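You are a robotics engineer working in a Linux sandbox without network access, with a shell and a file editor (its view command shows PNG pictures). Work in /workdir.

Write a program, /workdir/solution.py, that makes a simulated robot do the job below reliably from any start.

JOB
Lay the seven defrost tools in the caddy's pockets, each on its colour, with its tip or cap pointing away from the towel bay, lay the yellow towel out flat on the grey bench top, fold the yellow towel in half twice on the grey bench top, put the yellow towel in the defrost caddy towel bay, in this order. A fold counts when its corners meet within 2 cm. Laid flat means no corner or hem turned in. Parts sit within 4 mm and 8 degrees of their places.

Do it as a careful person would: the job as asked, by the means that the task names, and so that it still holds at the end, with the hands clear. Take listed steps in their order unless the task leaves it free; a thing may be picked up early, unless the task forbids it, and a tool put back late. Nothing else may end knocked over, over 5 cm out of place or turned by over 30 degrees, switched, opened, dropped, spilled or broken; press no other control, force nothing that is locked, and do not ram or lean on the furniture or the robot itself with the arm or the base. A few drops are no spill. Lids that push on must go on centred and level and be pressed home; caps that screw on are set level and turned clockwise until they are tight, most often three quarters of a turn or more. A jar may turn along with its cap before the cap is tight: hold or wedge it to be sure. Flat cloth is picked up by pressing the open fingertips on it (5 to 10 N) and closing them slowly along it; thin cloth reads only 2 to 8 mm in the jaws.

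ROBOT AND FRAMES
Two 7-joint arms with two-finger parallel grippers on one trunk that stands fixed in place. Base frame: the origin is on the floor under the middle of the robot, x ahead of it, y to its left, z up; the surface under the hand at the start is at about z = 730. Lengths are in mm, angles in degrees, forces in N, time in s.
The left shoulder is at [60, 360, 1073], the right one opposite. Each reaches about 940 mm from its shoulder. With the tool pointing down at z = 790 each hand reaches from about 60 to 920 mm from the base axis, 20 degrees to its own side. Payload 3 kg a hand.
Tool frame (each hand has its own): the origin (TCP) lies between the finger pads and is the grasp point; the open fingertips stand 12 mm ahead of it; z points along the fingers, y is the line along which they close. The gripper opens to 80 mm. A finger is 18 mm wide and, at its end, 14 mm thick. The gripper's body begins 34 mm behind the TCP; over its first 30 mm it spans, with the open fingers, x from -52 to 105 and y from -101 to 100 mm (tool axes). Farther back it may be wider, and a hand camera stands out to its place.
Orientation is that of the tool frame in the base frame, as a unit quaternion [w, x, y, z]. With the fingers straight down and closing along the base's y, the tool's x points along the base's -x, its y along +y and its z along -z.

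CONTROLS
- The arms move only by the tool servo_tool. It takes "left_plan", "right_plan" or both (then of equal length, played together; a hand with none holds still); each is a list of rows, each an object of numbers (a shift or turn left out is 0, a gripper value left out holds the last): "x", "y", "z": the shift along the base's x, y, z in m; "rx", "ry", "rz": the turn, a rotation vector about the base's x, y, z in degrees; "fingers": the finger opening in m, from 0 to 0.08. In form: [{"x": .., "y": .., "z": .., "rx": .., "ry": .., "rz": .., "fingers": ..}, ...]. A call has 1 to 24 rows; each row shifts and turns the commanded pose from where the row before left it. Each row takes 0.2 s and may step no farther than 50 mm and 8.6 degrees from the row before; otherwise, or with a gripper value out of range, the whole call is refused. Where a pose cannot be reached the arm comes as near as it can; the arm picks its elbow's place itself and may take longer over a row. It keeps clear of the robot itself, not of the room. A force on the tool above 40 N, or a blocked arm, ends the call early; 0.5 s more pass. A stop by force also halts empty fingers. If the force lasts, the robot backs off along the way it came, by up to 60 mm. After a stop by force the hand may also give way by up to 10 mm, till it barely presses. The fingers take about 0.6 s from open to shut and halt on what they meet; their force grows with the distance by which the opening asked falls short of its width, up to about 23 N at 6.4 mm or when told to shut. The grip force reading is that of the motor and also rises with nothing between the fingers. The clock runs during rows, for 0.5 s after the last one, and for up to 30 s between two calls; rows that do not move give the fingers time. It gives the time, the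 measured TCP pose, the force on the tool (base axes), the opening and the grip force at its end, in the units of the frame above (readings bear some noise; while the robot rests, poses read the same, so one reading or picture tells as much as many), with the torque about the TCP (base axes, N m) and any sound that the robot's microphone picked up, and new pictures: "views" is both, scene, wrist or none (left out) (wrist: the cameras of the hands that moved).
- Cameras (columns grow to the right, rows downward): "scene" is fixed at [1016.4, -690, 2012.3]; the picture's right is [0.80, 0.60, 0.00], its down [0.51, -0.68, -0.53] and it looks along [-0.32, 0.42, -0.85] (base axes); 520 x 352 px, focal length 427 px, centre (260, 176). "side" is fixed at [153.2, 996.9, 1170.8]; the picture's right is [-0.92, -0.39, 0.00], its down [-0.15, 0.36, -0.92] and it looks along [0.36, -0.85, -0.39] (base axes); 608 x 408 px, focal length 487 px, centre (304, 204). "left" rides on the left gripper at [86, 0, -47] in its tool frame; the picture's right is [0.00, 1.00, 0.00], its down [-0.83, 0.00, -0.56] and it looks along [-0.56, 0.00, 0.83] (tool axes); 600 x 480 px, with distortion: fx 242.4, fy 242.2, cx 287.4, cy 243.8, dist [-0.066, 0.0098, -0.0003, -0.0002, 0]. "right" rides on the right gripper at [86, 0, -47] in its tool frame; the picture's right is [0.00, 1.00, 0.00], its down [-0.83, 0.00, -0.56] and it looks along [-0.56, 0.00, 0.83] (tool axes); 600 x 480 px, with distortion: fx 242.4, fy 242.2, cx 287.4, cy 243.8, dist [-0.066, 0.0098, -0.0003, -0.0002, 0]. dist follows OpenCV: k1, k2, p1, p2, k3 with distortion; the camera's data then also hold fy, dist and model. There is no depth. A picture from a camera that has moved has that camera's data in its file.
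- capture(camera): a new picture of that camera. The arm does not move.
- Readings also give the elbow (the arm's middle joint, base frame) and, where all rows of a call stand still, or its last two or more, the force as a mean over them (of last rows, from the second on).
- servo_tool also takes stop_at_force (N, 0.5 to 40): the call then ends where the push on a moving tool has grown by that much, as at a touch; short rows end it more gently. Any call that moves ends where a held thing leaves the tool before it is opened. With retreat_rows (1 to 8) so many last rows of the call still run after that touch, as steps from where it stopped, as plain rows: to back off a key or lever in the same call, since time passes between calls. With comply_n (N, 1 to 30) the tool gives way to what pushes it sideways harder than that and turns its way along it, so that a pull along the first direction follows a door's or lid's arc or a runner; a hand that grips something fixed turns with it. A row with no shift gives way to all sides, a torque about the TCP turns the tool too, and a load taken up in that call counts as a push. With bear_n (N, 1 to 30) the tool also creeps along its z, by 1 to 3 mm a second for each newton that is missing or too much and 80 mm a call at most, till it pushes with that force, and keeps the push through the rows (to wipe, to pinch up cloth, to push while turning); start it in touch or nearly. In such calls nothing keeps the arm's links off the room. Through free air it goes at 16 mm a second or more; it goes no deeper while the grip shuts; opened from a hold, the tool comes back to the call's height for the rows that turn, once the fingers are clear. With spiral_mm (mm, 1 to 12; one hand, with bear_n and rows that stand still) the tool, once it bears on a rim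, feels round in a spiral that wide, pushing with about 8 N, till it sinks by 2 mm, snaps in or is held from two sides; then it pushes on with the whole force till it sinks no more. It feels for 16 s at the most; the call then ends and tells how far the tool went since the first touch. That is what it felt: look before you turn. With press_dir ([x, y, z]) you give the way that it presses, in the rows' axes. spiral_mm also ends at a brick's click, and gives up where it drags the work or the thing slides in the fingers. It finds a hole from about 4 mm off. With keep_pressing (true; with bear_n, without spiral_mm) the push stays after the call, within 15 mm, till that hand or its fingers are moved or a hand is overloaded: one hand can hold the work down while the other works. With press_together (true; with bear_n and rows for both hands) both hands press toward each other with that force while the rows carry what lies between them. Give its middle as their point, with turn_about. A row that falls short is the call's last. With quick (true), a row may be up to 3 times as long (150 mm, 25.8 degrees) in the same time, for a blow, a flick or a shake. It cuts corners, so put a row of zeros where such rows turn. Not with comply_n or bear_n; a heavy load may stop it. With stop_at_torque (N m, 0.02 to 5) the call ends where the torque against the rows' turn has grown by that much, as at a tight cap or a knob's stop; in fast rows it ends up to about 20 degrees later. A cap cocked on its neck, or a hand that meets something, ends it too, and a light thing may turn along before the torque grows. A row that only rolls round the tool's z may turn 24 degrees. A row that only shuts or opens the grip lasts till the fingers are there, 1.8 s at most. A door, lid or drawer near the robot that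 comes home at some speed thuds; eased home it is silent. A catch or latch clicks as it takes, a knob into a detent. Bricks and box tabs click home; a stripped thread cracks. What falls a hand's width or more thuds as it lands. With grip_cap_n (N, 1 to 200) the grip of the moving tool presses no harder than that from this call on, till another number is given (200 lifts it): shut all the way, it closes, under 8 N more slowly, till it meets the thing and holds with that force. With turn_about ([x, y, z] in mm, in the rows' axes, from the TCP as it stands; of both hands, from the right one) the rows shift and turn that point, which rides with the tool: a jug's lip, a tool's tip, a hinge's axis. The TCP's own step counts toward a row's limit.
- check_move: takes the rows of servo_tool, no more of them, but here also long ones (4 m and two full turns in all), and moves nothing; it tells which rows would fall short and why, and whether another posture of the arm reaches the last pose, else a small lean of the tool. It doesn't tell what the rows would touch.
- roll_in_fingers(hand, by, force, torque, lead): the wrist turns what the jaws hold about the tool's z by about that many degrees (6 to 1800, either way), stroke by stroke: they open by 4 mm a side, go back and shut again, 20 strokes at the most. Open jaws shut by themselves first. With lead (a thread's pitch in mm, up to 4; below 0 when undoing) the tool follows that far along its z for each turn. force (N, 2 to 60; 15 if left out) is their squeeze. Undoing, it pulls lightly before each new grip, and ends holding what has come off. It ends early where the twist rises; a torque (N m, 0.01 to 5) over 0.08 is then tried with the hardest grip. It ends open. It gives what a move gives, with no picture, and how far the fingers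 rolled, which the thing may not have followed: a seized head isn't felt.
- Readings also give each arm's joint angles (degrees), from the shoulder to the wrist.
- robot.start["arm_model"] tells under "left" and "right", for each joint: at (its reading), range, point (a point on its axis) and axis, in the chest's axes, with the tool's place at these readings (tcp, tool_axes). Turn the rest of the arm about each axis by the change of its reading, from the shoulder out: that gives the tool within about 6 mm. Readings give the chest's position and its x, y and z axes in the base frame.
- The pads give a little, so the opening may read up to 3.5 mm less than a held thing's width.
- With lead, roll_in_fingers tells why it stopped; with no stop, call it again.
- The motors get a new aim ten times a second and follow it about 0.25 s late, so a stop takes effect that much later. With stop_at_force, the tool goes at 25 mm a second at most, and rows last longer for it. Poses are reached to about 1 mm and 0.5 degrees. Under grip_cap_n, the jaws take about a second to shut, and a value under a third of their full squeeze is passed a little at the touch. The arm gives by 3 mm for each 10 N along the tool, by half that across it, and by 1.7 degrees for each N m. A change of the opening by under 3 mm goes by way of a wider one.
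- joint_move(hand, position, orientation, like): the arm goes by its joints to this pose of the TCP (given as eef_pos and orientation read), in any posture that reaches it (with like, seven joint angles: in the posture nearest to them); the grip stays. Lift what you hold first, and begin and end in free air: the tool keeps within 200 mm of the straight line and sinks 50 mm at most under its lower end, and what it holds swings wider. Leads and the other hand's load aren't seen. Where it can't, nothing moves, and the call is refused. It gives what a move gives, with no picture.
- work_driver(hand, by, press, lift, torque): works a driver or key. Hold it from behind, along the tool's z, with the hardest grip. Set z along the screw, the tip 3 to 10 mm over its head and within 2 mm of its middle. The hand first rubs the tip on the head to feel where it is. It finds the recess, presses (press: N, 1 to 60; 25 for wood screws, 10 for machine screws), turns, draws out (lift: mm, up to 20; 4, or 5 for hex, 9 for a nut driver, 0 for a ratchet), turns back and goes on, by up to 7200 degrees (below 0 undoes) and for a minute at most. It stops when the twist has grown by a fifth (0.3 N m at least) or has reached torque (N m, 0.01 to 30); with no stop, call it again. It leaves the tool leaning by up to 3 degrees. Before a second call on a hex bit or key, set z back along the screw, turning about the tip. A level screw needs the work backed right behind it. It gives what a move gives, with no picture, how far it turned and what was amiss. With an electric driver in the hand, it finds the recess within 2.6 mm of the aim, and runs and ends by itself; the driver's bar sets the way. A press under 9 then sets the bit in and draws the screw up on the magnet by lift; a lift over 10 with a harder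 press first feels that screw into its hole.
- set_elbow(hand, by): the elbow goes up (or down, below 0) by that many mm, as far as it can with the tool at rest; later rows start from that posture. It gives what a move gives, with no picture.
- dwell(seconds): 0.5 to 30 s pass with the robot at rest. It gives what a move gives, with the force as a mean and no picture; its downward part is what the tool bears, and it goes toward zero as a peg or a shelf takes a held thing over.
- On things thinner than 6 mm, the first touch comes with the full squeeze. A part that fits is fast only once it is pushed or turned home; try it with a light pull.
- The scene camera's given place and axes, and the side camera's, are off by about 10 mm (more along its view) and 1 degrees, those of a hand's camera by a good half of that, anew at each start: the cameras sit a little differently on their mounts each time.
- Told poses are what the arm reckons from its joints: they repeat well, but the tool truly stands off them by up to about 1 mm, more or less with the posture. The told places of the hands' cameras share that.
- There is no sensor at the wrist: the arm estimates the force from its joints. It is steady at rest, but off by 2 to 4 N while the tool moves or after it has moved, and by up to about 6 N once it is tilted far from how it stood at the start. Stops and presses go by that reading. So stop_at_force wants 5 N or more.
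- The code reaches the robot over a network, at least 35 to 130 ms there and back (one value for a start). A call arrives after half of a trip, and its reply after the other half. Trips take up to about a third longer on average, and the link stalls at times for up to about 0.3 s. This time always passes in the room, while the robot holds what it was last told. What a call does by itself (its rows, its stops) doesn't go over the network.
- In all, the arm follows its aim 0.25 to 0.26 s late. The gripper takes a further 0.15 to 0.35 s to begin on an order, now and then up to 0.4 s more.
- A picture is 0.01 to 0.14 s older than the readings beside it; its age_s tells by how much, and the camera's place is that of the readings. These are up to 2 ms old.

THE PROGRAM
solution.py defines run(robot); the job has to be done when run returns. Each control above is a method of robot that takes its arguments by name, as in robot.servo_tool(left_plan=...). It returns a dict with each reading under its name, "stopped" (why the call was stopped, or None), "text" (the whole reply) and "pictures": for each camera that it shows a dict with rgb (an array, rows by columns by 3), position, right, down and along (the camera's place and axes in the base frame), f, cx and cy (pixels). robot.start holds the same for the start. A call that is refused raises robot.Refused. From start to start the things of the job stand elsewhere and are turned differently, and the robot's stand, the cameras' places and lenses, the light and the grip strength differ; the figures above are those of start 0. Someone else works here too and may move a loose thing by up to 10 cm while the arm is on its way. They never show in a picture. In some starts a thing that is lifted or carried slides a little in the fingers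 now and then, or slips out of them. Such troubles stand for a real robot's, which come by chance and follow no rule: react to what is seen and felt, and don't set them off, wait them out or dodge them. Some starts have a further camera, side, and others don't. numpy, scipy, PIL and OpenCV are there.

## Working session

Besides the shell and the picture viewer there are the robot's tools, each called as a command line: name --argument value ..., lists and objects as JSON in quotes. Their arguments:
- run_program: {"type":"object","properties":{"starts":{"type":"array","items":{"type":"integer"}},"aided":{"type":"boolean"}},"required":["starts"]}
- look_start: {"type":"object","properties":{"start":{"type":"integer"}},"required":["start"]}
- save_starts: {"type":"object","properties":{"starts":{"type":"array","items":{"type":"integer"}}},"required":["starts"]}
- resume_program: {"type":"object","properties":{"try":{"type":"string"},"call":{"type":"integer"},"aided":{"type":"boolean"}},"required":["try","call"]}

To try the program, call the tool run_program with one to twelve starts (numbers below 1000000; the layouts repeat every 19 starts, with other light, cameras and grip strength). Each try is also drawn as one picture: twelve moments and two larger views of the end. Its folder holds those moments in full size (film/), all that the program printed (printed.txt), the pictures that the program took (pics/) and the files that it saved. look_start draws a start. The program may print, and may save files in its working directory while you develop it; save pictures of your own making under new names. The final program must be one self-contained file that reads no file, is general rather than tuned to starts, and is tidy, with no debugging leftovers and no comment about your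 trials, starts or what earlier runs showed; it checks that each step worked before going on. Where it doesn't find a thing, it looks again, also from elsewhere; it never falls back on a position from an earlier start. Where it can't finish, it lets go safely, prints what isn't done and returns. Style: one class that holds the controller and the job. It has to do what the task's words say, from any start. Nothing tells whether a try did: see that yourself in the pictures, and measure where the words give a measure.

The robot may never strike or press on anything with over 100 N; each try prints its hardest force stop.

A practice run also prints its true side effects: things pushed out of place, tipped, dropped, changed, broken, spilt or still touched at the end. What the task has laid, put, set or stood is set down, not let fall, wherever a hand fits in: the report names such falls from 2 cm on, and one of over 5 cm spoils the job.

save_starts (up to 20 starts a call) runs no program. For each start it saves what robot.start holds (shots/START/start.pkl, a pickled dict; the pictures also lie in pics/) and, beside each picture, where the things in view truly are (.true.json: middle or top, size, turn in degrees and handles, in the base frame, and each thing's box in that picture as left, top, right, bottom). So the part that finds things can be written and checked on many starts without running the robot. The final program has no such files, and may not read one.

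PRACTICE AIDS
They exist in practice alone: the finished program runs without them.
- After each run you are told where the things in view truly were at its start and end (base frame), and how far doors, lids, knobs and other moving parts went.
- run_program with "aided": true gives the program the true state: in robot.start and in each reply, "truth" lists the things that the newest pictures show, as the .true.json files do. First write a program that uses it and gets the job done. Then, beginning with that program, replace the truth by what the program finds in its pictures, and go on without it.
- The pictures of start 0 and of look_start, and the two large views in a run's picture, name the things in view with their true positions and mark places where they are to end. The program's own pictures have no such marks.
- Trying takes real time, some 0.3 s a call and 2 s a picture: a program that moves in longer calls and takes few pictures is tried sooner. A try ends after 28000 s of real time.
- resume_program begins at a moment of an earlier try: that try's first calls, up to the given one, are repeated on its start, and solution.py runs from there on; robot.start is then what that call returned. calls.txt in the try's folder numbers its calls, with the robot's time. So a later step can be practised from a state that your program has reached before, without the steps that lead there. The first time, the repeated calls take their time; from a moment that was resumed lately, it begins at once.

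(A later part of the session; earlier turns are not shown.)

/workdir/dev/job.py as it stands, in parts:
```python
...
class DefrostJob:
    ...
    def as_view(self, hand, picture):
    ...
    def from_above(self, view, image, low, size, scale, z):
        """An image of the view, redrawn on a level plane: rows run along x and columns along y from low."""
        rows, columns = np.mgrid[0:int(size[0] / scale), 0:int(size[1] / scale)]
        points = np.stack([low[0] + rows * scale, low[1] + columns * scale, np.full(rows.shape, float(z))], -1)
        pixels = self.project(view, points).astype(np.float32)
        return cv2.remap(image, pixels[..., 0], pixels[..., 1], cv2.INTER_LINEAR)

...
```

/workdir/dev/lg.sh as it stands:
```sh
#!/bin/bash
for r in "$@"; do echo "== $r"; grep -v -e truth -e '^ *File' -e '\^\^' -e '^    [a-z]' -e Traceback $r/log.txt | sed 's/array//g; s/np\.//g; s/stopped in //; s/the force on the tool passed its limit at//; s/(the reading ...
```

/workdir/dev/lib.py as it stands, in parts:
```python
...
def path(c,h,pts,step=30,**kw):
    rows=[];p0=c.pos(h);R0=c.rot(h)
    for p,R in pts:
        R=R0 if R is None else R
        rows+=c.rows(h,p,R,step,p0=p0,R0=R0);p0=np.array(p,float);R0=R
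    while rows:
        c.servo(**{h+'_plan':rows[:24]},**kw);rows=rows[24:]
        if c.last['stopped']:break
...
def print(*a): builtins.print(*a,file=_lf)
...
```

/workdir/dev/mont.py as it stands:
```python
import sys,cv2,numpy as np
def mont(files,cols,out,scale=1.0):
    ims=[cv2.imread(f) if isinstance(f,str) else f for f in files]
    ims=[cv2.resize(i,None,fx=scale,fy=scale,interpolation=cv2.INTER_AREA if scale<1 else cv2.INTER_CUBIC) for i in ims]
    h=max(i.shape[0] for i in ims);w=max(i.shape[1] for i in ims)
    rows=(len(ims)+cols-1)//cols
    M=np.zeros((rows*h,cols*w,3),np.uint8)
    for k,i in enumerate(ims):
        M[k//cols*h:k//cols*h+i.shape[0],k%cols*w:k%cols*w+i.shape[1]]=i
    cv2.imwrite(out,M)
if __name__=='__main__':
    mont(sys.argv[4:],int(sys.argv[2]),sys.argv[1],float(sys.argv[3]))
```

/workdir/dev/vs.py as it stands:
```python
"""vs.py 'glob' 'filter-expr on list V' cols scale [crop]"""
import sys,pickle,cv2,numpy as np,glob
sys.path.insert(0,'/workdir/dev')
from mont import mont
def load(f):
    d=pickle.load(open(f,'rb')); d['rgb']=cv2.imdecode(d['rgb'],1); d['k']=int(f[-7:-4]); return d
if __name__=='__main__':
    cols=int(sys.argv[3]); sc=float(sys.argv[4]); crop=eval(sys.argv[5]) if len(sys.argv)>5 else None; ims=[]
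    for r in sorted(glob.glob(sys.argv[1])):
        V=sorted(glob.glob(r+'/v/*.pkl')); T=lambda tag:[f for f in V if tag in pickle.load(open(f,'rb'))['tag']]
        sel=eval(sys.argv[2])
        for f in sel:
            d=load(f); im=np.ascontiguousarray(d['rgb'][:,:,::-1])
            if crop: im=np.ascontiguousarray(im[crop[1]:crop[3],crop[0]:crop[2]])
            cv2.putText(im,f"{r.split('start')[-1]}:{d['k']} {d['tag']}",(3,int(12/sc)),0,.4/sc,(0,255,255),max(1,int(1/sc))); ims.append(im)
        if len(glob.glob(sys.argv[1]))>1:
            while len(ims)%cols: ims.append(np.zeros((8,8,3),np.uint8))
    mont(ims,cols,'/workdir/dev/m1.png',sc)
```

run_program --starts '[0,3,7,9,12,18]' --aided true

```text
start 0: the program ran to its end; ended at 238 s after 97 calls; force stops 0; side effects: none; picture: runs/012_start0/film.png
truly, at the start (base frame, mm): frost scraper middle [599.0, 486.0, 748.0], turned -26.0 degrees; seal brush middle [326.0, 402.0, 739.0], turned 167.0 degrees; de-icer spray middle [448.0, 415.0, 749.0], turned 0.0 degrees; drain bung middle [346.0, 532.0, 741.0], turned 14.0 degrees; door wedge middle [517.0, 375.0, 750.0], turned 163.0 degrees; probe thermometer middle [678.0, 415.0, 748.0], turned 0.0 degrees; seal wax stick middle [502.0, 492.0, 748.0], turned 165.0 degrees; yellow towel middle [744.0, -425.0, 758.0], its own corners [[692.0, -334.0, 736.0], [745.0, -450.0, 733.0], [787.0, -548.0, 733.0], [691.0, -367.0, 760.0]], 19% lying open; grey bench top top [725.0, -275.0, 730.0], turned -90.0 degrees; defrost caddy towel bay top [463.0, 170.0, 734.0], turned -90.0 degrees; defrost caddy middle [535.0, 170.0, 742.0], turned -90.0 degrees; tool board middle [535.0, 415.0, 734.0], turned -90.0 degrees
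truly, at the end (base frame, mm): frost scraper middle [599.0, 486.0, 748.0], turned -26.0 degrees; seal brush middle [326.0, 402.0, 739.0], turned 167.0 degrees; de-icer spray middle [448.0, 415.0, 749.0], turned 0.0 degrees; drain bung middle [346.0, 532.0, 741.0], turned 14.0 degrees; door wedge middle [517.0, 375.0, 750.0], turned 163.0 degrees; probe thermometer middle [678.0, 415.0, 748.0], turned 0.0 degrees; seal wax stick middle [502.0, 492.0, 748.0], turned 165.0 degrees; yellow towel middle [501.0, -282.0, 738.0], its own corners [[475.0, -218.0, 733.0], [502.0, -524.0, 733.0], [579.0, -392.0, 733.0], [499.0, -43.0, 733.0]], 51% lying open; grey bench top top [725.0, -275.0, 730.0], turned -90.0 degrees; defrost caddy towel bay top [463.0, 170.0, 734.0], turned -90.0 degrees; defrost caddy middle [535.0, 170.0, 742.0], turned -90.0 degrees; tool board middle [535.0, 415.0, 734.0], turned -90.0 degrees; leaflet middle [843.0, 115.0, 863.0], turned -90.0 degrees
Trouble("the towel could not be laid flat")
job.Trouble: the towel could not be laid flat

start 3: the program ran to its end; ended at 269 s after 112 calls; force stops 0; side effects: none; picture: runs/012_start3/film.png
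truly, at the start (base frame, mm): frost scraper middle [665.0, 415.0, 748.0], turned 0.0 degrees; seal brush middle [488.0, 460.0, 753.0], turned -112.0 degrees; de-icer spray middle [583.0, 536.0, 745.0], turned 7.0 degrees; drain bung middle [745.0, 564.0, 741.0], turned -163.0 degrees; door wedge middle [684.0, 539.0, 742.0], turned -11.0 degrees; probe thermometer middle [778.0, 415.0, 748.0], turned 0.0 degrees; seal wax stick middle [565.0, 396.0, 748.0], turned -84.0 degrees; yellow towel middle [786.0, -356.0, 759.0], its own corners [[733.0, -265.0, 736.0], [789.0, -380.0, 733.0], [832.0, -476.0, 733.0], [734.0, -309.0, 770.0]], 20% lying open; grey bench top top [825.0, -275.0, 730.0], turned -90.0 degrees; defrost caddy towel bay top [563.0, 170.0, 734.0], turned -90.0 degrees; tool board middle [635.0, 415.0, 734.0], turned -90.0 degrees; defrost caddy middle [635.0, 170.0, 742.0], turned -90.0 degrees
truly, at the end (base frame, mm): frost scraper middle [665.0, 415.0, 748.0], turned 0.0 degrees; seal brush middle [488.0, 460.0, 753.0], turned -112.0 degrees; de-icer spray middle [583.0, 536.0, 745.0], turned 7.0 degrees; drain bung middle [745.0, 564.0, 741.0], turned -163.0 degrees; door wedge middle [684.0, 539.0, 742.0], turned -11.0 degrees; probe thermometer middle [778.0, 415.0, 748.0], turned 0.0 degrees; seal wax stick middle [565.0, 396.0, 748.0], turned -84.0 degrees; yellow towel middle [795.0, -273.0, 736.0], its own corners [[568.0, -312.0, 737.0], [781.0, -142.0, 744.0], [967.0, -181.0, 748.0], [669.0, -413.0, 740.0]], 70% lying open; grey bench top top [825.0, -275.0, 730.0], turned -90.0 degrees; defrost caddy towel bay top [563.0, 170.0, 734.0], turned -90.0 degrees; tool board middle [635.0, 415.0, 734.0], turned -90.0 degrees; leaflet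 middle [985.0, 211.0, 863.0], turned -105.0 degrees
Trouble("the towel could not be laid flat")
job.Trouble: the towel could not be laid flat

start 7: the program ran to its end; ended at 267 s after 112 calls; force stops 0; side effects: none; picture: runs/012_start7/film.png
truly, at the start (base frame, mm): frost scraper middle [521.0, 335.0, 748.0], turned -177.0 degrees; seal brush middle [393.0, 513.0, 745.0], turned -85.0 degrees; de-icer spray middle [594.0, 539.0, 741.0], turned -47.0 degrees; drain bung middle [289.0, 369.0, 745.0], turned 106.0 degrees; door wedge middle [336.0, 295.0, 750.0], turned -117.0 degrees; probe thermometer middle [628.0, 365.0, 748.0], turned 0.0 degrees; seal wax stick middle [404.0, 361.0, 748.0], turned -105.0 degrees; yellow towel middle [686.0, -401.0, 758.0], its own corners [[587.0, -367.0, 736.0], [700.0, -411.0, 733.0], [789.0, -485.0, 733.0], [613.0, -383.0, 753.0]], 21% lying open; grey bench top top [675.0, -325.0, 730.0], turned -90.0 degrees; defrost caddy towel bay top [413.0, 120.0, 734.0], turned -90.0 degrees; defrost caddy middle [485.0, 120.0, 742.0], turned -90.0 degrees; tool board middle [485.0, 365.0, 734.0], turned -90.0 degrees; leaflet middle [833.0, 93.0, 863.0], turned -101.0 degrees
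truly, at the end (base frame, mm): frost scraper middle [521.0, 335.0, 748.0], turned -177.0 degrees; seal brush middle [393.0, 513.0, 745.0], turned -85.0 degrees; de-icer spray middle [594.0, 539.0, 741.0], turned -47.0 degrees; drain bung middle [289.0, 369.0, 745.0], turned 106.0 degrees; door wedge middle [336.0, 295.0, 750.0], turned -117.0 degrees; probe thermometer middle [628.0, 365.0, 748.0], turned 0.0 degrees; seal wax stick middle [404.0, 361.0, 748.0], turned -105.0 degrees; yellow towel middle [449.0, -293.0, 733.0], its own corners [[593.0, -490.0, 734.0], [588.0, -91.0, 733.0], [293.0, -107.0, 736.0], [302.0, -490.0, 733.0]], 98% lying open; grey bench top top [675.0, -325.0, 730.0], turned -90.0 degrees; defrost caddy towel bay top [413.0, 120.0, 734.0], turned -90.0 degrees; tool board middle [485.0, 365.0, 734.0], turned -90.0 degrees
Trouble("the towel could not be laid flat")
job.Trouble: the towel could not be laid flat

start 9: the program ran to its end; ended at 236 s after 100 calls; force stops 1, the hardest at 40 N; side effects: none; picture: runs/012_start9/film.png
truly, at the start (base frame, mm): frost scraper middle [613.0, 471.0, 748.0], turned -3.0 degrees; seal brush middle [580.0, 626.0, 745.0], turned 118.0 degrees; de-icer spray middle [445.0, 479.0, 749.0], turned -35.0 degrees; drain bung middle [443.0, 604.0, 741.0], turned 157.0 degrees; door wedge middle [679.0, 449.0, 750.0], turned -138.0 degrees; probe thermometer middle [742.0, 433.0, 748.0], turned 169.0 degrees; seal wax stick middle [701.0, 593.0, 740.0], turned -108.0 degrees; yellow towel middle [806.0, -319.0, 758.0], its own corners [[748.0, -231.0, 736.0], [811.0, -344.0, 733.0], [863.0, -434.0, 733.0], [748.0, -268.0, 758.0]], 19% lying open; grey bench top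 top [775.0, -225.0, 730.0], turned -90.0 degrees; defrost caddy towel bay top [513.0, 220.0, 734.0], turned -90.0 degrees; defrost caddy middle [585.0, 220.0, 742.0], turned -90.0 degrees; tool board middle [583.0, 472.0, 734.0], turned -93.0 degrees
truly, at the end (base frame, mm): frost scraper middle [613.0, 471.0, 748.0], turned -3.0 degrees; seal brush middle [580.0, 626.0, 745.0], turned 118.0 degrees; de-icer spray middle [445.0, 479.0, 749.0], turned -35.0 degrees; drain bung middle [443.0, 604.0, 741.0], turned 157.0 degrees; door wedge middle [679.0, 449.0, 750.0], turned -138.0 degrees; probe thermometer middle [742.0, 433.0, 748.0], turned 169.0 degrees; seal wax stick middle [701.0, 593.0, 740.0], turned -108.0 degrees; yellow towel middle [696.0, -231.0, 734.0], its own corners [[723.0, -470.0, 733.0], [462.0, -169.0, 733.0], [602.0, -65.0, 739.0], [893.0, -315.0, 753.0]], 85% lying open; grey bench top top [775.0, -225.0, 730.0], turned -90.0 degrees; defrost caddy towel bay top [513.0, 220.0, 734.0], turned -90.0 degrees; tool board middle [583.0, 472.0, 734.0], turned -93.0 degrees; defrost caddy middle [585.0, 220.0, 742.0], turned -90.0 degrees
Trouble("the towel could not be laid flat")
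job.Trouble: the towel could not be laid flat

start 12: the program ran to its end; ended at 236 s after 104 calls; force stops 0; side effects: none; picture: runs/012_start12/film.png
truly, at the start (base frame, mm): frost scraper middle [515.0, 365.0, 748.0], turned 0.0 degrees; seal brush middle [305.0, 377.0, 752.0], turned -54.0 degrees; de-icer spray middle [398.0, 365.0, 749.0], turned 0.0 degrees; drain bung middle [624.0, 488.0, 741.0], turned -102.0 degrees; door wedge middle [463.0, 488.0, 742.0], turned -19.0 degrees; probe thermometer middle [628.0, 365.0, 748.0], turned 0.0 degrees; seal wax stick middle [564.0, 315.0, 748.0], turned -4.0 degrees; yellow towel middle [619.0, -425.0, 756.0], its own corners [[542.0, -353.0, 736.0], [623.0, -442.0, 733.0], [680.0, -541.0, 733.0], [560.0, -383.0, 758.0]], 21% lying open; grey bench top top [675.0, -325.0, 730.0], turned -90.0 degrees; defrost caddy towel bay top [413.0, 120.0, 734.0], turned -90.0 degrees; defrost caddy middle [485.0, 120.0, 742.0], turned -90.0 degrees; leaflet middle [826.0, 127.0, 863.0], turned -82.0 degrees; tool board middle [485.0, 365.0, 734.0], turned -90.0 degrees
truly, at the end (base frame, mm): frost scraper middle [515.0, 365.0, 748.0], turned 0.0 degrees; seal brush middle [305.0, 377.0, 752.0], turned -54.0 degrees; de-icer spray middle [398.0, 365.0, 749.0], turned 0.0 degrees; drain bung middle [624.0, 488.0, 741.0], turned -102.0 degrees; door wedge middle [463.0, 488.0, 742.0], turned -19.0 degrees; probe thermometer middle [628.0, 365.0, 748.0], turned 0.0 degrees; seal wax stick middle [564.0, 315.0, 748.0], turned -4.0 degrees; yellow towel middle [467.0, -298.0, 733.0], its own corners [[341.0, -507.0, 733.0], [310.0, -109.0, 733.0], [605.0, -99.0, 733.0], [629.0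, -483.0, 733.0]], 97% lying open; grey bench top top [675.0, -325.0, 730.0], turned -90.0 degrees; defrost caddy towel bay top [413.0, 120.0, 734.0], turned -90.0 degrees; tool board middle [485.0, 365.0, 734.0], turned -90.0 degrees

start 18: the program ran to its end; ended at 259 s after 108 calls; force stops 1, the hardest at 40 N; side effects: none; picture: runs/012_start18/film.png
truly, at the start (base frame, mm): frost scraper middle [649.0, 404.0, 748.0], turned 73.0 degrees; seal brush middle [331.0, 458.0, 745.0], turned -2.0 degrees; de-icer spray middle [413.0, 455.0, 749.0], turned -141.0 degrees; drain bung middle [659.0, 499.0, 749.0], turned 27.0 degrees; door wedge middle [583.0, 582.0, 742.0], turned -105.0 degrees; probe thermometer middle [412.0, 618.0, 740.0], turned -76.0 degrees; seal wax stick middle [503.0, 465.0, 748.0], turned 0.0 degrees; yellow towel middle [718.0, -285.0, 758.0], its own corners [[677.0, -190.0, 736.0], [720.0, -312.0, 733.0], [732.0, -424.0, 733.0], [674.0, -233.0, 758.0]], 20% lying open; grey bench top top [725.0, -225.0, 730.0], turned -90.0 degrees; defrost caddy towel bay top [463.0, 220.0, 734.0], turned -90.0 degrees; defrost caddy middle [535.0, 220.0, 742.0], turned -90.0 degrees; tool board middle [535.0, 465.0, 734.0], turned -90.0 degrees; leaflet middle [895.0, 169.0, 863.0], turned -103.0 degrees
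truly, at the end (base frame, mm): frost scraper middle [649.0, 404.0, 748.0], turned 73.0 degrees; seal brush middle [331.0, 458.0, 745.0], turned -2.0 degrees; de-icer spray middle [413.0, 455.0, 749.0], turned -141.0 degrees; drain bung middle [659.0, 499.0, 749.0], turned 27.0 degrees; door wedge middle [583.0, 582.0, 742.0], turned -105.0 degrees; probe thermometer middle [412.0, 618.0, 740.0], turned -76.0 degrees; seal wax stick middle [503.0, 465.0, 748.0], turned 0.0 degrees; yellow towel middle [504.0, -258.0, 739.0], its own corners [[405.0, -381.0, 734.0], [490.0, -7.0, 734.0], [507.0, -213.0, 733.0], [588.0, -485.0, 733.0]], 49% lying open; grey bench top top [725.0, -225.0, 730.0], turned -90.0 degrees; defrost caddy towel bay top [463.0, 220.0, 734.0], turned -90.0 degrees; defrost caddy middle [535.0, 220.0, 742.0], turned -90.0 degrees; tool board middle [535.0, 465.0, 734.0], turned -90.0 degrees; leaflet middle [895.0, 169.0, 863.0], turned -103.0 degrees
Trouble("the towel could not be laid flat")
job.Trouble: the towel could not be laid flat
```

```bash
cd /workdir; W=130 dev/lg.sh runs/012_* | grep -v 'towel area'; python3 dev/vs.py 'runs/012_*' "V[:8]" 8 .4 "(30,0,570,340)"
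```

```text
== runs/012_start0
[1 c3 t0 r6] DRAW [ 778.3 -303.9]
[1 c9 t19 r40] pinch [] [('right', ([ 775.1, -333.6, 757.6]), 84, 6.6, 9.0)]
[2 c17 t0 r98] DRAW [ 415.2 -469.6]
[2 c23 t56 r129] pinch [] [('right', ([ 414.8, -439.9, 759.4]), 271, 5.9, 6.0)]
[3 c31 t0 r186] DRAW [ 406. -482.1]
[3 c37 t88 r229] pinch [] [('right', ([ 434.3, -469.6, 757.1]), 22, 3.5, 23.2)]
[4 c44 t0 r300] SPREAD [([503.8, -38.6]), ([ 530.1, -537.1])] (436.0, 240.0, 270.0, float64(585.0), (-90.0, 90.0))
[4 c52 t126 r346] pinch [] [('left', ([497.4, -68.6, 754.4]), -102, 4.5, 23.2), ('right', ([ 532.9, -507.3, 755.7]), 83, 3.8, 22.6
 ears [(0.021, ([ 394.4, -364.8])), (0.184, ([ 372. , -207.3]))]
[5 c59 t0 r419] TURN [ 372. -207.3] (([ 594.1, -533.3]), ([616.3, -47.9]))
[5 c65 t159 r463] pinch [] [('right', ([ 400.3, -214. , 757.1]), -13, 6.3, 6.5)]
[6 c70 t0 r506] DRAW [ 590.1 -475.1]
[6 c76 t185 r564] pinch [] [('right', ([ 592.9, -445.3, 758.8]), 86, 5.9, 6.1)]
[7 c84 t0 r647] DRAW [ 609.2 -465.8]
[7 c91 t220 r706] pinch [] [('right', ([ 596.6, -438.6, 757.3]), 295, 7.7, 12.5)]
job.Trouble: the towel could not be laid flat

== runs/012_start12
[1 c3 t0 r6] DRAW [ 612.8 -293.6]
[1 c9 t20 r43] pinch [] [('right', ([ 621.2, -322.1, 759.2]), 106, 6.0, 8.1)]
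[2 c17 t0 r95] DRAW [ 604.6 -453.3]
[2 c24 t55 r133] pinch [] [('right', ([ 579.4, -436.2, 755.7]), 325, 5.0, 21.6)]
[3 c32 t0 r182] SPREAD [([480.6, -87.6]), ([ 400.1, -592.8])] (436.0, 240.0, 270.0, 570.0, (-90.0, 90.0))
[3 c41 t96 r269] pinch [] [('left', ([ 482.2, -117.6, 757. ]), -86, 7.0, 10.7), ('right', ([ 400.8, -563. , 758.2]), 89, 5.0, 21.7
 ears [(0.021, ([ 377.7, -257.2])), (0.117, ([ 350.7, -410. ]))]
[4 c48 t0 r331] TURN [ 350.7 -410. ] (([ 592.4, -587. ]), ([582.5, -77.7]))
[4 c55 t126 r365] pinch [] [('right', ([ 379.6, -402.8, 757.9]), 12, 3.6, 21.9)]
[5 c60 t0 r402] SPREAD [([ 375.2, -263.9]), ([ 620.2, -587.1])] (354.0, 280.0, float64(655.0), float64(325.0), (-45.0, 45.0))
[5 c69 t159 r471] pinch ['left'] [('left', ([ 405.1, -267.9, 755.6]), -8, 0.0, 17.5), ('right', ([ 622.8, -557.6, 756.6]), 86, 4.8
[5 c75 t168 r515] pinch [] [('left', ([ 410.7, -268.7, 755.1]), -8, 4.0, 22.5)]
[6 c82 t0 r593] SPREAD [([574.2, -71.8]), ([ 597.8, -476.5])] (354.0, 280.0, 290.0, float64(590.0), (-135.0, 135.0))
[6 c91 t207 r633] pinch ['right'] [('left', ([555.9, -94.9, 756.1]), -127, 4.4, 21.9), ('right', ([ 577.3, -455.6, 757.3]), 315, 0
[6 c97 t215 r677] pinch [] [('right', ([ 572.3, -448.8, 755.9]), 315, 4.2, 22.2)]
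[7 c104 t0 r751] FLAT
== runs/012_start18
[1 c3 t0 r5] DRAW [ 740.9 -165.2]
[1 c9 t20 r41] pinch [] [('right', ([ 741.3, -195.2, 758.3]), 90, 6.5, 11.3)]
[2 c17 t0 r100] DRAW [ 472.8 -425.1]
[2 c23 t55 r123] pinch [] [('right', ([ 483.3, -396.7, 756.4]), 68, 3.0, 38.1)]
[3 c31 t0 r172] SPREAD [([488. , -3.5]), ([ 512.7, -499.1])] (436.0, 240.0, 270.0, float64(585.0), (-90.0, 90.0))
 STOP 39 row 3 (left hand): the held thing left the tool
[3 c39 t93 r231] pinch ['left'] [('left', ([486.2, -32.8, 754.2]), -93, 0.0, 29.5), ('right', ([ 515.4, -469.4, 755.4]), 87, 2.5, 
[3 c45 t105 r291] pinch [] [('left', ([486.9, -39.2, 753.7]), -93, 5.0, 7.8)]
 ears [(0.012, ([ 361.6, -307.2]))]
[4 c52 t0 r347] SPREAD [([585.5, 11.6]), ([ 598.2, -473. ])] (436.0, 240.0, 270.0, float64(585.0), (-90.0, 90.0))
 STOP 60 row 1 (left hand): 40 N 
[4 c62 t147 r434] pinch [] [('left', ([577.3, -17.6, 753.4]), -111, 9.8, 35.1), ('right', ([ 584.3, -447.7, 754.2]), 121, 5.2, 6.9
 ears [(0.009, ([ 372.8, -297.9]))]
[5 c69 t0 r505] DRAW [ 596.8 -458.7]
[5 c75 t181 r552] pinch [] [('right', ([ 580.1, -433.2, 758.5]), 304, 5.5, 7.4)]
 ears [(0.047, ([ 618. , -361.6])), (0.023, ([ 637.8, -212.3]))]
[6 c83 t0 r641] TURN [ 618. -361.6] (([ 372.4, -454.8]), ([490.8, 15.1]))
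[6 c89 t212 r672] pinch [] [('right', ([ 591.4, -348.6, 756.5]), 333, 4.5, 37.7)]
 FAIL right want [ 220.8 -255.2 756.1] at [ 300.8 -274.5 838.6] [142.0, 70.3, -87.7, 173.8, 89.9, 70.3, -4.3] [-125.0, -110.9, 117
 ['right hand out of reach, approached as far as the arm can: row 16 (row 16: joint 4 at its end (1 is at the shoulder); short by 
while laying the towel out: the right hand did not get to its place
[7 c96 t0 r724] DRAW [ 338.4 -457.4]
[7 c102 t241 r770] pinch [] [('right', ([ 343.2, -428.9, 756.9]), 80, 4.2, 8.6)]
job.Trouble: the towel could not be laid flat

== runs/012_start3
[1 c3 t0 r5] DRAW [ 810.8 -225.8]
[1 c9 t15 r28] pinch [] [('right', ([ 812.1, -256.1, 757.3]), 92, 4.9, 44.7)]
[2 c17 t0 r85] DRAW [ 579.8 -468.1]
[2 c23 t48 r109] pinch [] [('right', ([ 589.3, -441. , 757.7]), 69, 3.8, 44.3)]
[3 c31 t0 r162] DRAW [ 710.1 -470.6]
[3 c37 t84 r215] pinch ['right'] [('right', ([ 705.4, -441.2, 761.2]), 278, 0.1, 0.0)]
[3 c43 t93 r261] pinch [] [('right', ([ 705. , -434.5, 757.4]), 278, 4.5, 43.8)]
[4 c51 t0 r345] DRAW [ 667.2 -460.5]
[4 c57 t130 r389] pinch [] [('right', ([ 655.7, -431.9, 755.7]), 291, 4.3, 12.7)]
[5 c65 t0 r478] SPREAD [([620.1, -23.2]), ([ 606.7, -514.7])] (436.0, 240.0, float64(330.0), float64(685.0), (-90.0, 90.0))
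 STOP 74 row 3 (right hand): the held thing left the tool
[5 c74 t173 r544] pinch ['right'] [('left', ([613.3, -52.4, 755.8]), -104, 4.2, 9.4), ('right', ([ 610.6, -485.6, 756. ]), 82, 0.0
[5 c80 t186 r600] pinch [] [('right', ([ 611.9, -478.7, 754.9]), 82, 4.9, 9.2)]
 ears [(0.019, ([ 500.9, -361.1]))]
[6 c87 t0 r674] SPREAD [([698.1, -46.9]), ([ 701. , -532.2])] (436.0, 240.0, float64(330.0), float64(685.0), (-90.0, 90.0))
[6 c96 t230 r745] pinch [] [('left', ([683.3, -73. , 753.3]), -119, 4.4, 44.1), ('right', ([ 691.6, -503.4, 756.4]), 109, 4.7, 44.
 ears [(0.016, ([ 508.1, -356.1])), (0.098, ([ 477.1, -216.3]))]
[7 c103 t0 r807] TURN [ 477.1 -216.3] (([ 712.5, -522.5]), ([708.4, -41.3]))
[7 c109 t261 r826] pinch [] [('right', ([ 506.5, -220.8, 758.2]), -8, 4.3, 44.2)]
job.Trouble: the towel could not be laid flat

== runs/012_start7
[1 c3 t0 r4] DRAW [ 632. -284.9]
[1 c9 t20 r43] pinch [] [('right', ([ 647.7, -310.2, 759.7]), 121, 6.1, 13.8)]
[2 c17 t0 r97] DRAW [ 572.1 -512.9]
[2 c23 t54 r129] pinch [] [('right', ([ 554.8, -488.4, 757.6]), 305, 4.2, 8.0)]
 ears []
[3 c31 t0 r178] SPREAD [([471.1, -96. ]), ([ 370.3, -577.8])] (436.0, 240.0, 270.0, 570.0, (-90.0, 90.0))
[3 c41 t96 r263] pinch [] [('left', ([ 476.2, -124.7, 752.8]), -79, 6.2, 4.7), ('right', ([ 382.5, -549.9, 756.6]), 67, 4.1, 8.8)]
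 ears [(0.015, ([ 388.9, -269.2])), (0.108, ([ 347.1, -396.3]))]
[4 c48 t0 r327] TURN [ 347.1 -396.3] (([ 578. , -577.7]), ([602. , -95.3]))
[4 c55 t125 r353] pinch [] [('right', ([ 376.6, -392.2, 757.2]), 8, 4.8, 28.1)]
[5 c60 t0 r396] SPREAD [([ 429.9, -286.7]), ([ 685.5, -587.9])] (354.0, 280.0, float64(655.0), float64(325.0), (-45.0, 45.0))
[5 c68 t156 r461] pinch [] [('left', ([ 460.1, -290. , 754.5]), -7, 4.7, 27.8), ('right', ([ 685.8, -557.8, 755.8]), 89, 4.0, 8.4)
[6 c75 t0 r531] SPREAD [([ 587.1, -100. ]), ([ 587. , -495.4])] (354.0, 280.0, 290.0, float64(590.0), (-135.0, 135.0))
 STOP 83 row 3 (left hand): the held thing left the tool
[6 c83 t196 r588] pinch ['left'] [('left', ([ 567. , -121.2, 754.4]), -133, 0.0, 22.3), ('right', ([ 567.5, -473.1, 757.6]), 311, 
[6 c89 t205 r629] pinch [] [('left', ([ 562.1, -129. , 754.1]), -133, 4.2, 28.1)]
[7 c97 t0 r715] SPREAD [([356.9, -79.6]), ([ 332.2, -474.1])] (354.0, 280.0, float64(655.0), float64(325.0), (-45.0, 45.0))
[7 c106 t247 r770] pinch [] [('left', ([ 375.6, -103.3, 755.9]), -51, 6.2, 8.0), ('right', ([ 355.3, -453.6, 757.2]), 41, 3.5, 28.
job.Trouble: the towel could not be laid flat

== runs/012_start9
[1 c3 t0 r5] DRAW [ 825.2 -191.2]
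[1 c9 t20 r44] pinch [] [('right', ([ 826.9, -221.2, 759.3]), 94, 5.9, 10.5)]
[2 c17 t0 r102] DRAW [ 641.7 -423.6]
[2 c23 t56 r131] pinch [] [('right', ([ 625.1, -398.7, 756.7]), 304, 5.2, 6.9)]
[3 c31 t0 r181] SPREAD [([542.2, -11.8]), ([ 575.3, -473. ])] (436.0, 240.0, float64(280.0), float64(635.0), (-90.0, 90.0))
[3 c40 t100 r278] pinch [] [('left', ([551.1, -40.5, 753.7]), -74, 7.3, 12.2), ('right', ([ 557.6, -448.8, 755.3]), 126, 3.1, 27.1
 ears [(0.029, ([ 437.8, -166.6])), (0.101, ([ 413.1, -302.7]))]
[4 c47 t0 r343] TURN [ 413.1 -302.7] (([ 647.4, -484.5]), ([670.3, 10.5]))
[4 c54 t131 r377] pinch [] [('right', ([ 442.3, -298.5, 758.5]), 9, 4.9, 27.4)]
[5 c59 t0 r422] DRAW [ 505.3 -210.6]
[5 c66 t156 r456] pinch [] [('right', ([ 535.8, -212. , 756.1]), 177, 4.5, 27.0)]
[6 c74 t0 r545] SPREAD [([547.6, 6. ]), ([ 584.1, -505.6])] (436.0, 240.0, float64(280.0), float64(635.0), (-90.0, 90.0))
 STOP 82 row 2 (right hand): 40 N 
[6 c84 t195 r591] pinch [] [('left', ([557.1, -23.3, 757.7]), -74, 7.3, 14.0), ('right', ([ 578.4, -476. , 754.7]), 102, 3.5, 3.9)
 ears [(0.022, ([ 437.3, -140.2])), (0.104, ([ 409.9, -289.6]))]
[7 c91 t0 r664] TURN [ 409.9 -289.6] (([ 650.4, -473.2]), ([656.5, 26.2]))
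[7 c97 t229 r712] pinch [] [('right', ([ 439.5, -285. , 757.1]), 9, 5.2, 6.2)]
job.Trouble: the towel could not be laid flat
```

View /workdir/dev/m1.png

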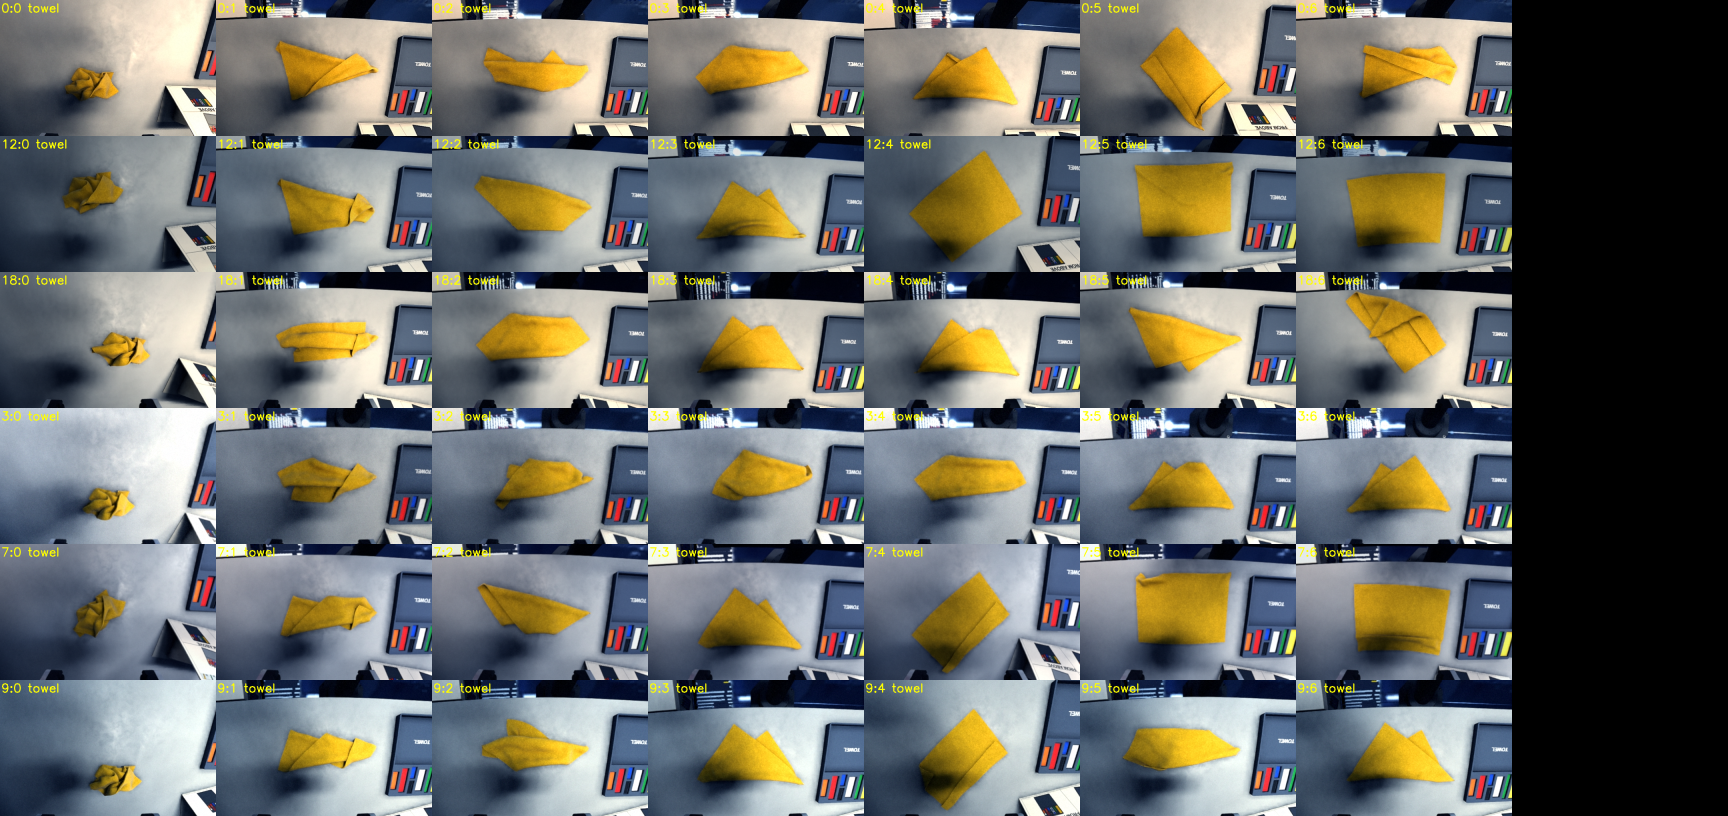

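```bash
cd /workdir; for s in 0 12 7 9; do grep -A1 'towel area' runs/012_start$s/log.txt | grep -v '^--' | tail -8 | sed 's/  */ /g' | cut -c1-190; echo; done; python3 - <<'E'
import sys; sys.path.insert(0,'dev')
from vs import *
ims=[]
for s,k in ((7,4),(7,5),(7,6),(12,5),(12,6),(18,3)):
    d=load(f'runs/012_start{s}/v/{k:03d}.pkl'); ims.append(np.ascontiguousarray(d['rgb'][:330,100:500,::-1]))
mont(ims,3,'dev/m1.png',1.2)
E
```

```text
[4 c44 t0 r300] towel area 0.51 [493.5 182.3] fault 94 [([530, -537], 90, 'S'), ([606, -479], 106, ''), ([503, -38], 72, '')]
 truth ([[538, -247, 733], [532, -533, 733], [442, -396, 742], [502, -44, 737]], 0.51)
[5 c59 t0 r419] towel area 0.53 [487. 239.] fault 141 [([394, -364], 102, 'S'), ([594, -533], 43, ''), ([616, -47], 66, ''), ([372, -207], 96, 'S')]
 truth ([[375, -210, 743], [590, -525, 750], [409, -360, 766], [612, -50, 734]], 0.54)
[6 c70 t0 r506] towel area 0.72 [426.8 254.8] fault 73 [([590, -475], 92, 'S'), ([902, -180], 35, ''), ([694, -65], 83, 'S'), ([437, -314], 92, 'S')]
 truth ([[876, -188, 761], [549, -405, 739], [442, -316, 733], [654, -110, 740]], 0.72)
[7 c84 t0 r647] towel area 0.48 [430.1 220.9] fault 94 [([402, -425], 80, ''), ([609, -465], 76, ''), ([567, -59], 86, 'S'), ([490, -33], 120, '')]
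 truth ([[435, -429, 755], [563, -62, 733], [483, -184, 733], [606, -467, 735]], 0.48)

[4 c48 t0 r331] towel area 0.55 [509.4 240.9] fault 160 [([592, -587], 42, ''), ([582, -77], 43, ''), ([377, -257], 91, 'S'), ([350, -409], 94, 'S')]
 truth ([[582, -580, 747], [373, -262, 733], [565, -92, 756], [346, -412, 733]], 0.56)
[5 c60 t0 r402] towel area 0.99 [407.9 304.9] fault 11 [([620, -587], 88, 'S'), ([855, -404], 81, 'S'), ([619, -85], 89, 'S'), ([375, -263], 91, 'S')]
 truth ([[615, -585, 733], [372, -270, 733], [609, -92, 733], [844, -402, 736]], 1.0)
[6 c82 t0 r593] towel area 0.95 [404.9 302.1] fault 20 [([301, -486], 75, ''), ([597, -476], 90, 'S'), ([574, -71], 88, 'S'), ([291, -92], 88, 'S')]
 truth ([[299, -485, 733], [285, -101, 733], [563, -77, 733], [591, -474, 735]], 0.94)
[7 c104 t0 r751] towel area 0.97 [406.4 302.9] fault 12 [([344, -506], 89, 'S'), ([635, -486], 79, 'S'), ([617, -95], 81, 'S'), ([319, -102], 94, 'S')]
 truth ([[341, -507, 733], [310, -109, 733], [605, -99, 733], [629, -483, 733]], 0.97)

[4 c48 t0 r327] towel area 0.55 [480.4 253.5] fault 162 [([578, -577], 85, 'S'), ([602, -95], 57, ''), ([388, -269], 89, 'S'), ([347, -396], 91, 'S')]
 truth ([[348, -397, 737], [601, -95, 740], [390, -269, 736], [581, -578, 733]], 0.59)
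[5 c60 t0 r396] towel area 0.76 [411. 255.6] fault 37 [([685, -587], 91, 'S'), ([869, -451], 88, ''), ([593, -153], 97, 'S'), ([429, -286], 90, 'S')]
 truth ([[854, -454, 755], [545, -214, 739], [431, -287, 736], [688, -590, 733]], 0.8)
[6 c75 t0 r531] towel area 0.92 [396. 297.] fault 24 [([304, -460], 95, ''), ([586, -495], 89, 'S'), ([587, -99], 93, 'S'), ([299, -96], 70, '')]
 truth ([[591, -496, 733], [589, -97, 733], [299, -100, 738], [303, -463, 733]], 0.95)
[7 c97 t0 r715] towel area 0.91 [398.6 292. ] fault 17 [([332, -474], 90, 'S'), ([620, -483], 74, ''), ([642, -99], 79, 'S'), ([356, -79], 90, 'S')]
 truth ([[624, -481, 738], [644, -99, 733], [355, -79, 735], [335, -475, 734]], 0.95)

[4 c47 t0 r343] towel area 0.56 [490.7 245.5] fault 154 [([647, -484], 69, ''), ([670, 10], 43, ''), ([437, -166], 91, 'S'), ([413, -302], 91, 'S')]
 truth ([[412, -294, 733], [662, 4, 755], [439, -161, 734], [639, -475, 733]], 0.58)
[5 c59 t0 r422] towel area 0.77 [419.3 256. ] fault 77 [([971, -344], 91, 'S'), ([673, -59], 91, 'S'), ([505, -210], 92, 'S')]
 truth ([[927, -365, 744], [622, -116, 739], [507, -204, 734], [761, -378, 738]], 0.77)
[6 c74 t0 r545] towel area 0.50 [510.5 174. ] fault 77 [([466, -425], 115, ''), ([584, -505], 68, ''), ([547, 6], 70, '')]
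 truth ([[578, -481, 757], [576, -219, 733], [554, 10, 738], [584, -320, 733]], 0.51)
[7 c91 t0 r664] towel area 0.56 [494.9 246.7] fault 153 [([650, -473], 51, ''), ([656, 26], 46, ''), ([437, -140], 91, 'S'), ([409, -289], 91, 'S')]
 truth ([[641, -462, 749], [438, -136, 733], [651, 21, 742], [408, -282, 733]], 0.56)
```

View /workdir/dev/m1.png

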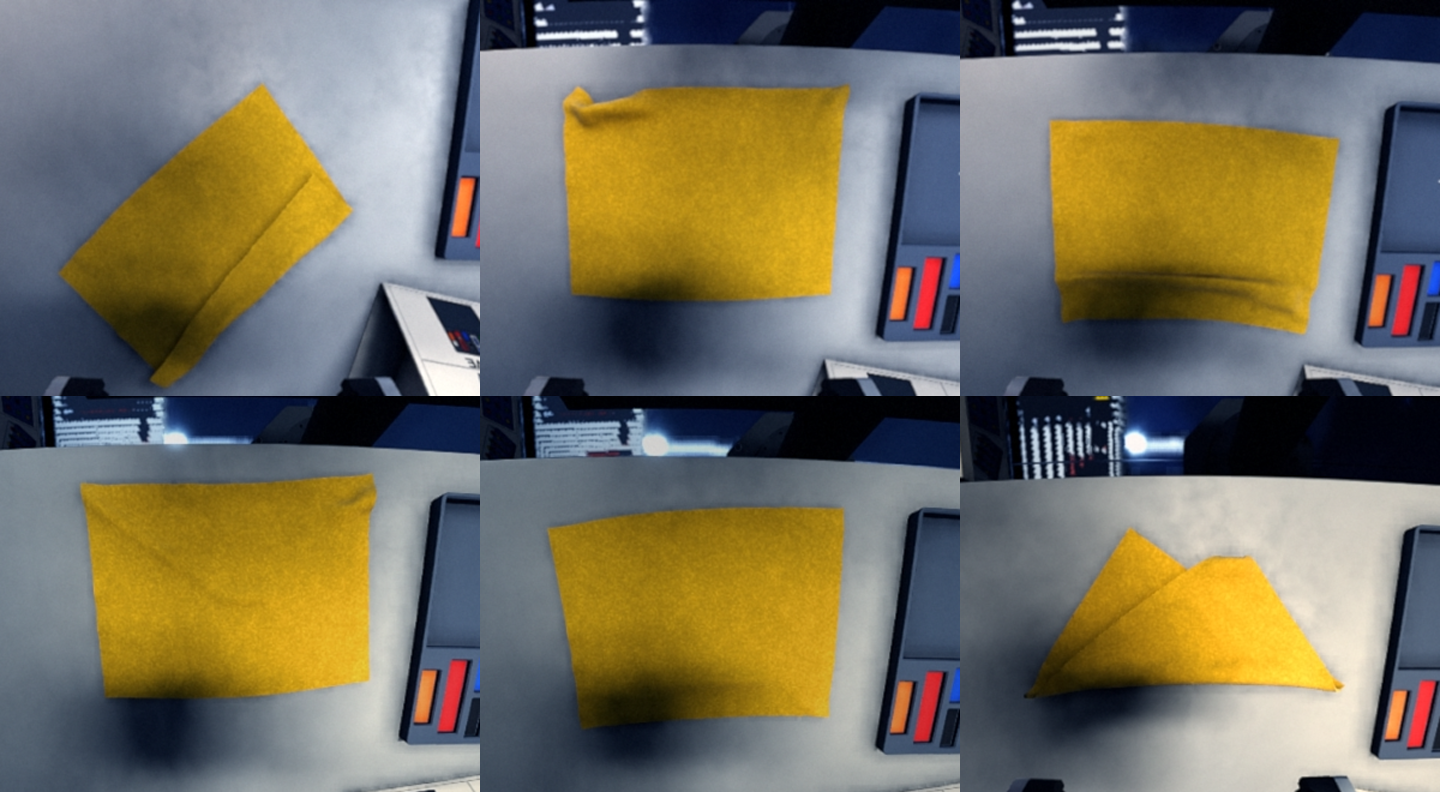

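```bash
cd /workdir; cat > dev/t2.py <<'E'
import sys,pickle,glob
sys.path.insert(0,'/workdir/dev')
from job import *
from mont import mont
class R: pass
L=pickle.load(open('runs/004_start1/log.pkl','rb'))
print(L[0].keys())
ims=[]
for i in range(8):
    d=L[i]; print(i,d.get('tag'),np.round(d['position']),np.round(d['along'],2),np.round(d['right'],2))
    ims.append(d['rgb'][:,:,::-1].copy())
print([t for t in L[0]['truth'] if 'caddy' in t['name']])
mont(ims,4,'dev/m1.png',.8)
E
python3 dev/t2.py
```

```text
dict_keys(['position', 'right', 'down', 'along', 'f', 'cx', 'cy', 'fy', 'dist', 'model', 'age_s', 'rgb', 'tag', 'cam', 'truth', 'left_eef_pos', 'left_orientation', 'left_opening', 'left_joint angles', 'right_eef_pos', 'right_orientation', 'right_opening', 'right_joint angles'])
0 caddy [ 496.  169. 1080.] [ 0.16  0.   -0.99] [0. 1. 0.]
1 caddy [588. 170. 959.] [ 0.15 -0.   -0.99] [-0.  1. -0.]
2 caddy [508. 170. 877.] [ 0.56 -0.   -0.83] [-0.  1. -0.]
3 caddy [587. 239. 910.] [ 0.16 -0.   -0.99] [ 0.  1. -0.]
4 caddy [587.  99. 910.] [ 0.16  0.   -0.99] [0. 1. 0.]
5 caddy [557. 104. 921.] [ 0.2   0.36 -0.91] [-0.87  0.49 -0.  ]
6 caddy [557. 236. 924.] [ 0.2  -0.36 -0.91] [ 0.87  0.5  -0.01]
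7 caddy [407. 169. 960.] [ 0.17  0.01 -0.99] [-0.    1.    0.01]
[{'name': 'defrost caddy towel bay', 'top': [463.0, 170.0, 734.0], 'size': [252.0, 190.0], 'yaw': -90.0}, {'name': 'defrost caddy', 'centre': [535.0, 170.0, 742.0], 'size': [270.0, 350.0, 24.0], 'yaw': -90.0, 'tilt': 0, 'foot_top_z': [730.0, 754.0]}]
```

View /workdir/dev/m1.png

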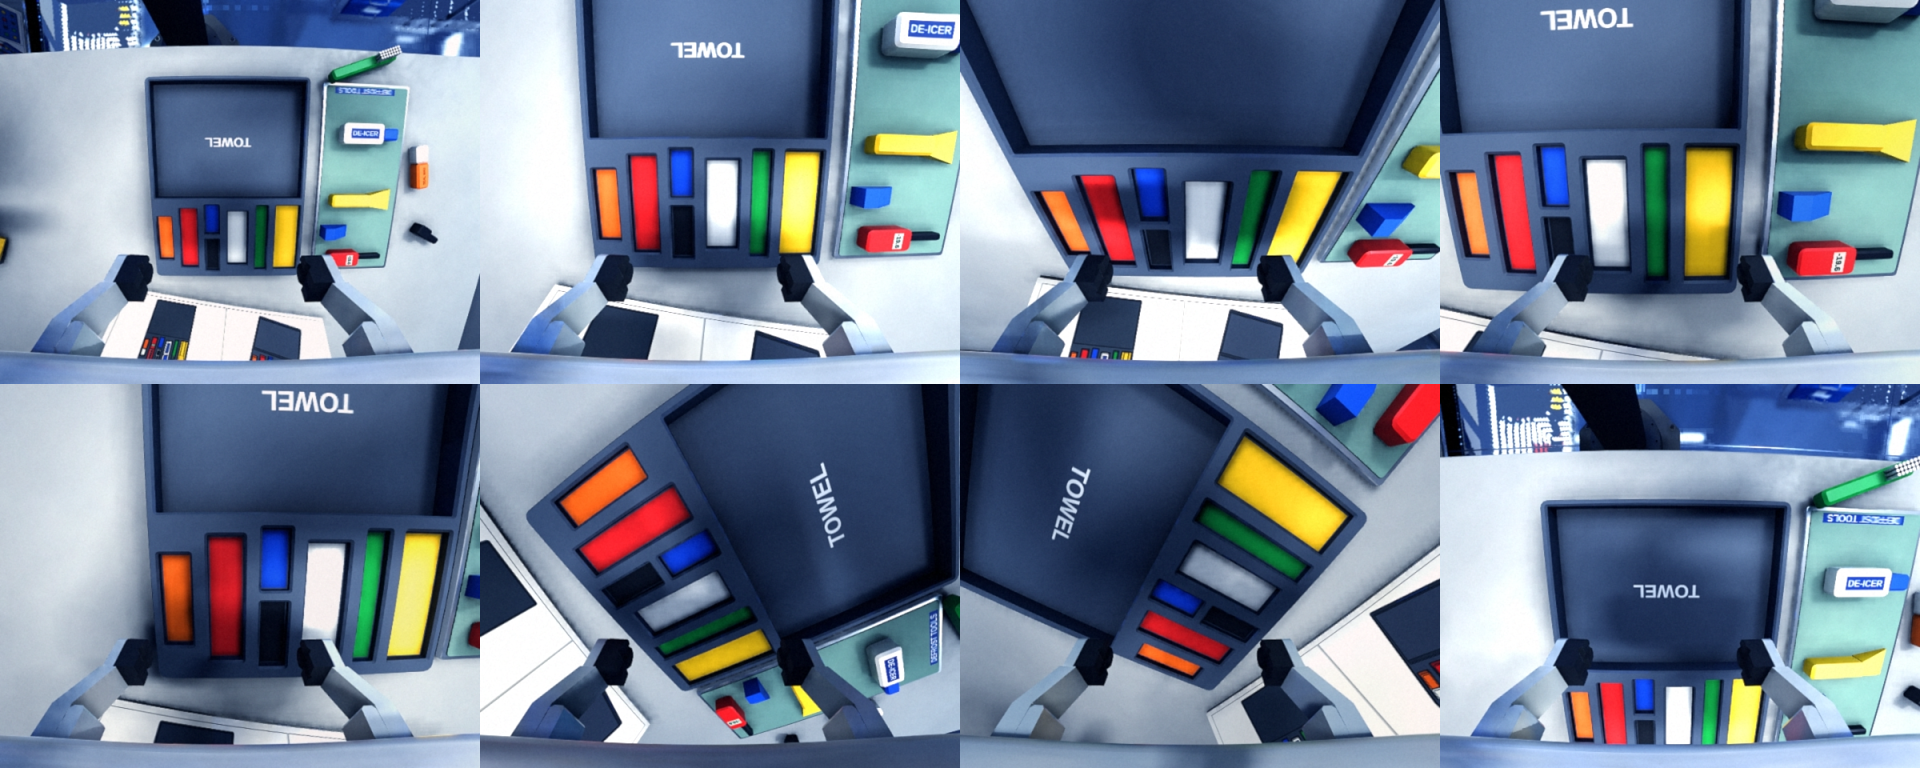

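```bash
cd /workdir; cat > dev/t2.py <<'E'
import sys,pickle,glob
sys.path.insert(0,'/workdir/dev')
from job import *
from mont import mont
class R: pass
def old(d):
    r=R(); r.start=d; j=DefrostJob(r); return j,j.as_view(d['cam'],d)
if __name__=='__main__':
  L=pickle.load(open('runs/004_start1/log.pkl','rb'))
  ims=[]
  for i in (1,4):
    j,v=old(L[i]); low=np.array([545.,20]); sc=.33
    im=j.from_above(v,v['rgb'],low,(180,300),sc,746)[:,:,::-1].copy()
    im=(255*(im/255.)**.6).astype(np.uint8)
    for x in range(555,725,20): r=int((x-low[0])/sc); cv2.line(im,(0,r),(12,r),(0,0,255)); cv2.putText(im,str(x-535),(14,r+4),0,.4,(0,255,255))
    for y in range(30,320,20): c=int((y-low[1])/sc); cv2.line(im,(c,0),(c,12),(0,0,255)); cv2.putText(im,str(y-170),(c-12,24),0,.4,(0,255,255))
    ims.append(im)
  mont(ims,2,'dev/m1.png',1)
E
python3 dev/t2.py
```

```text
(no output)
```

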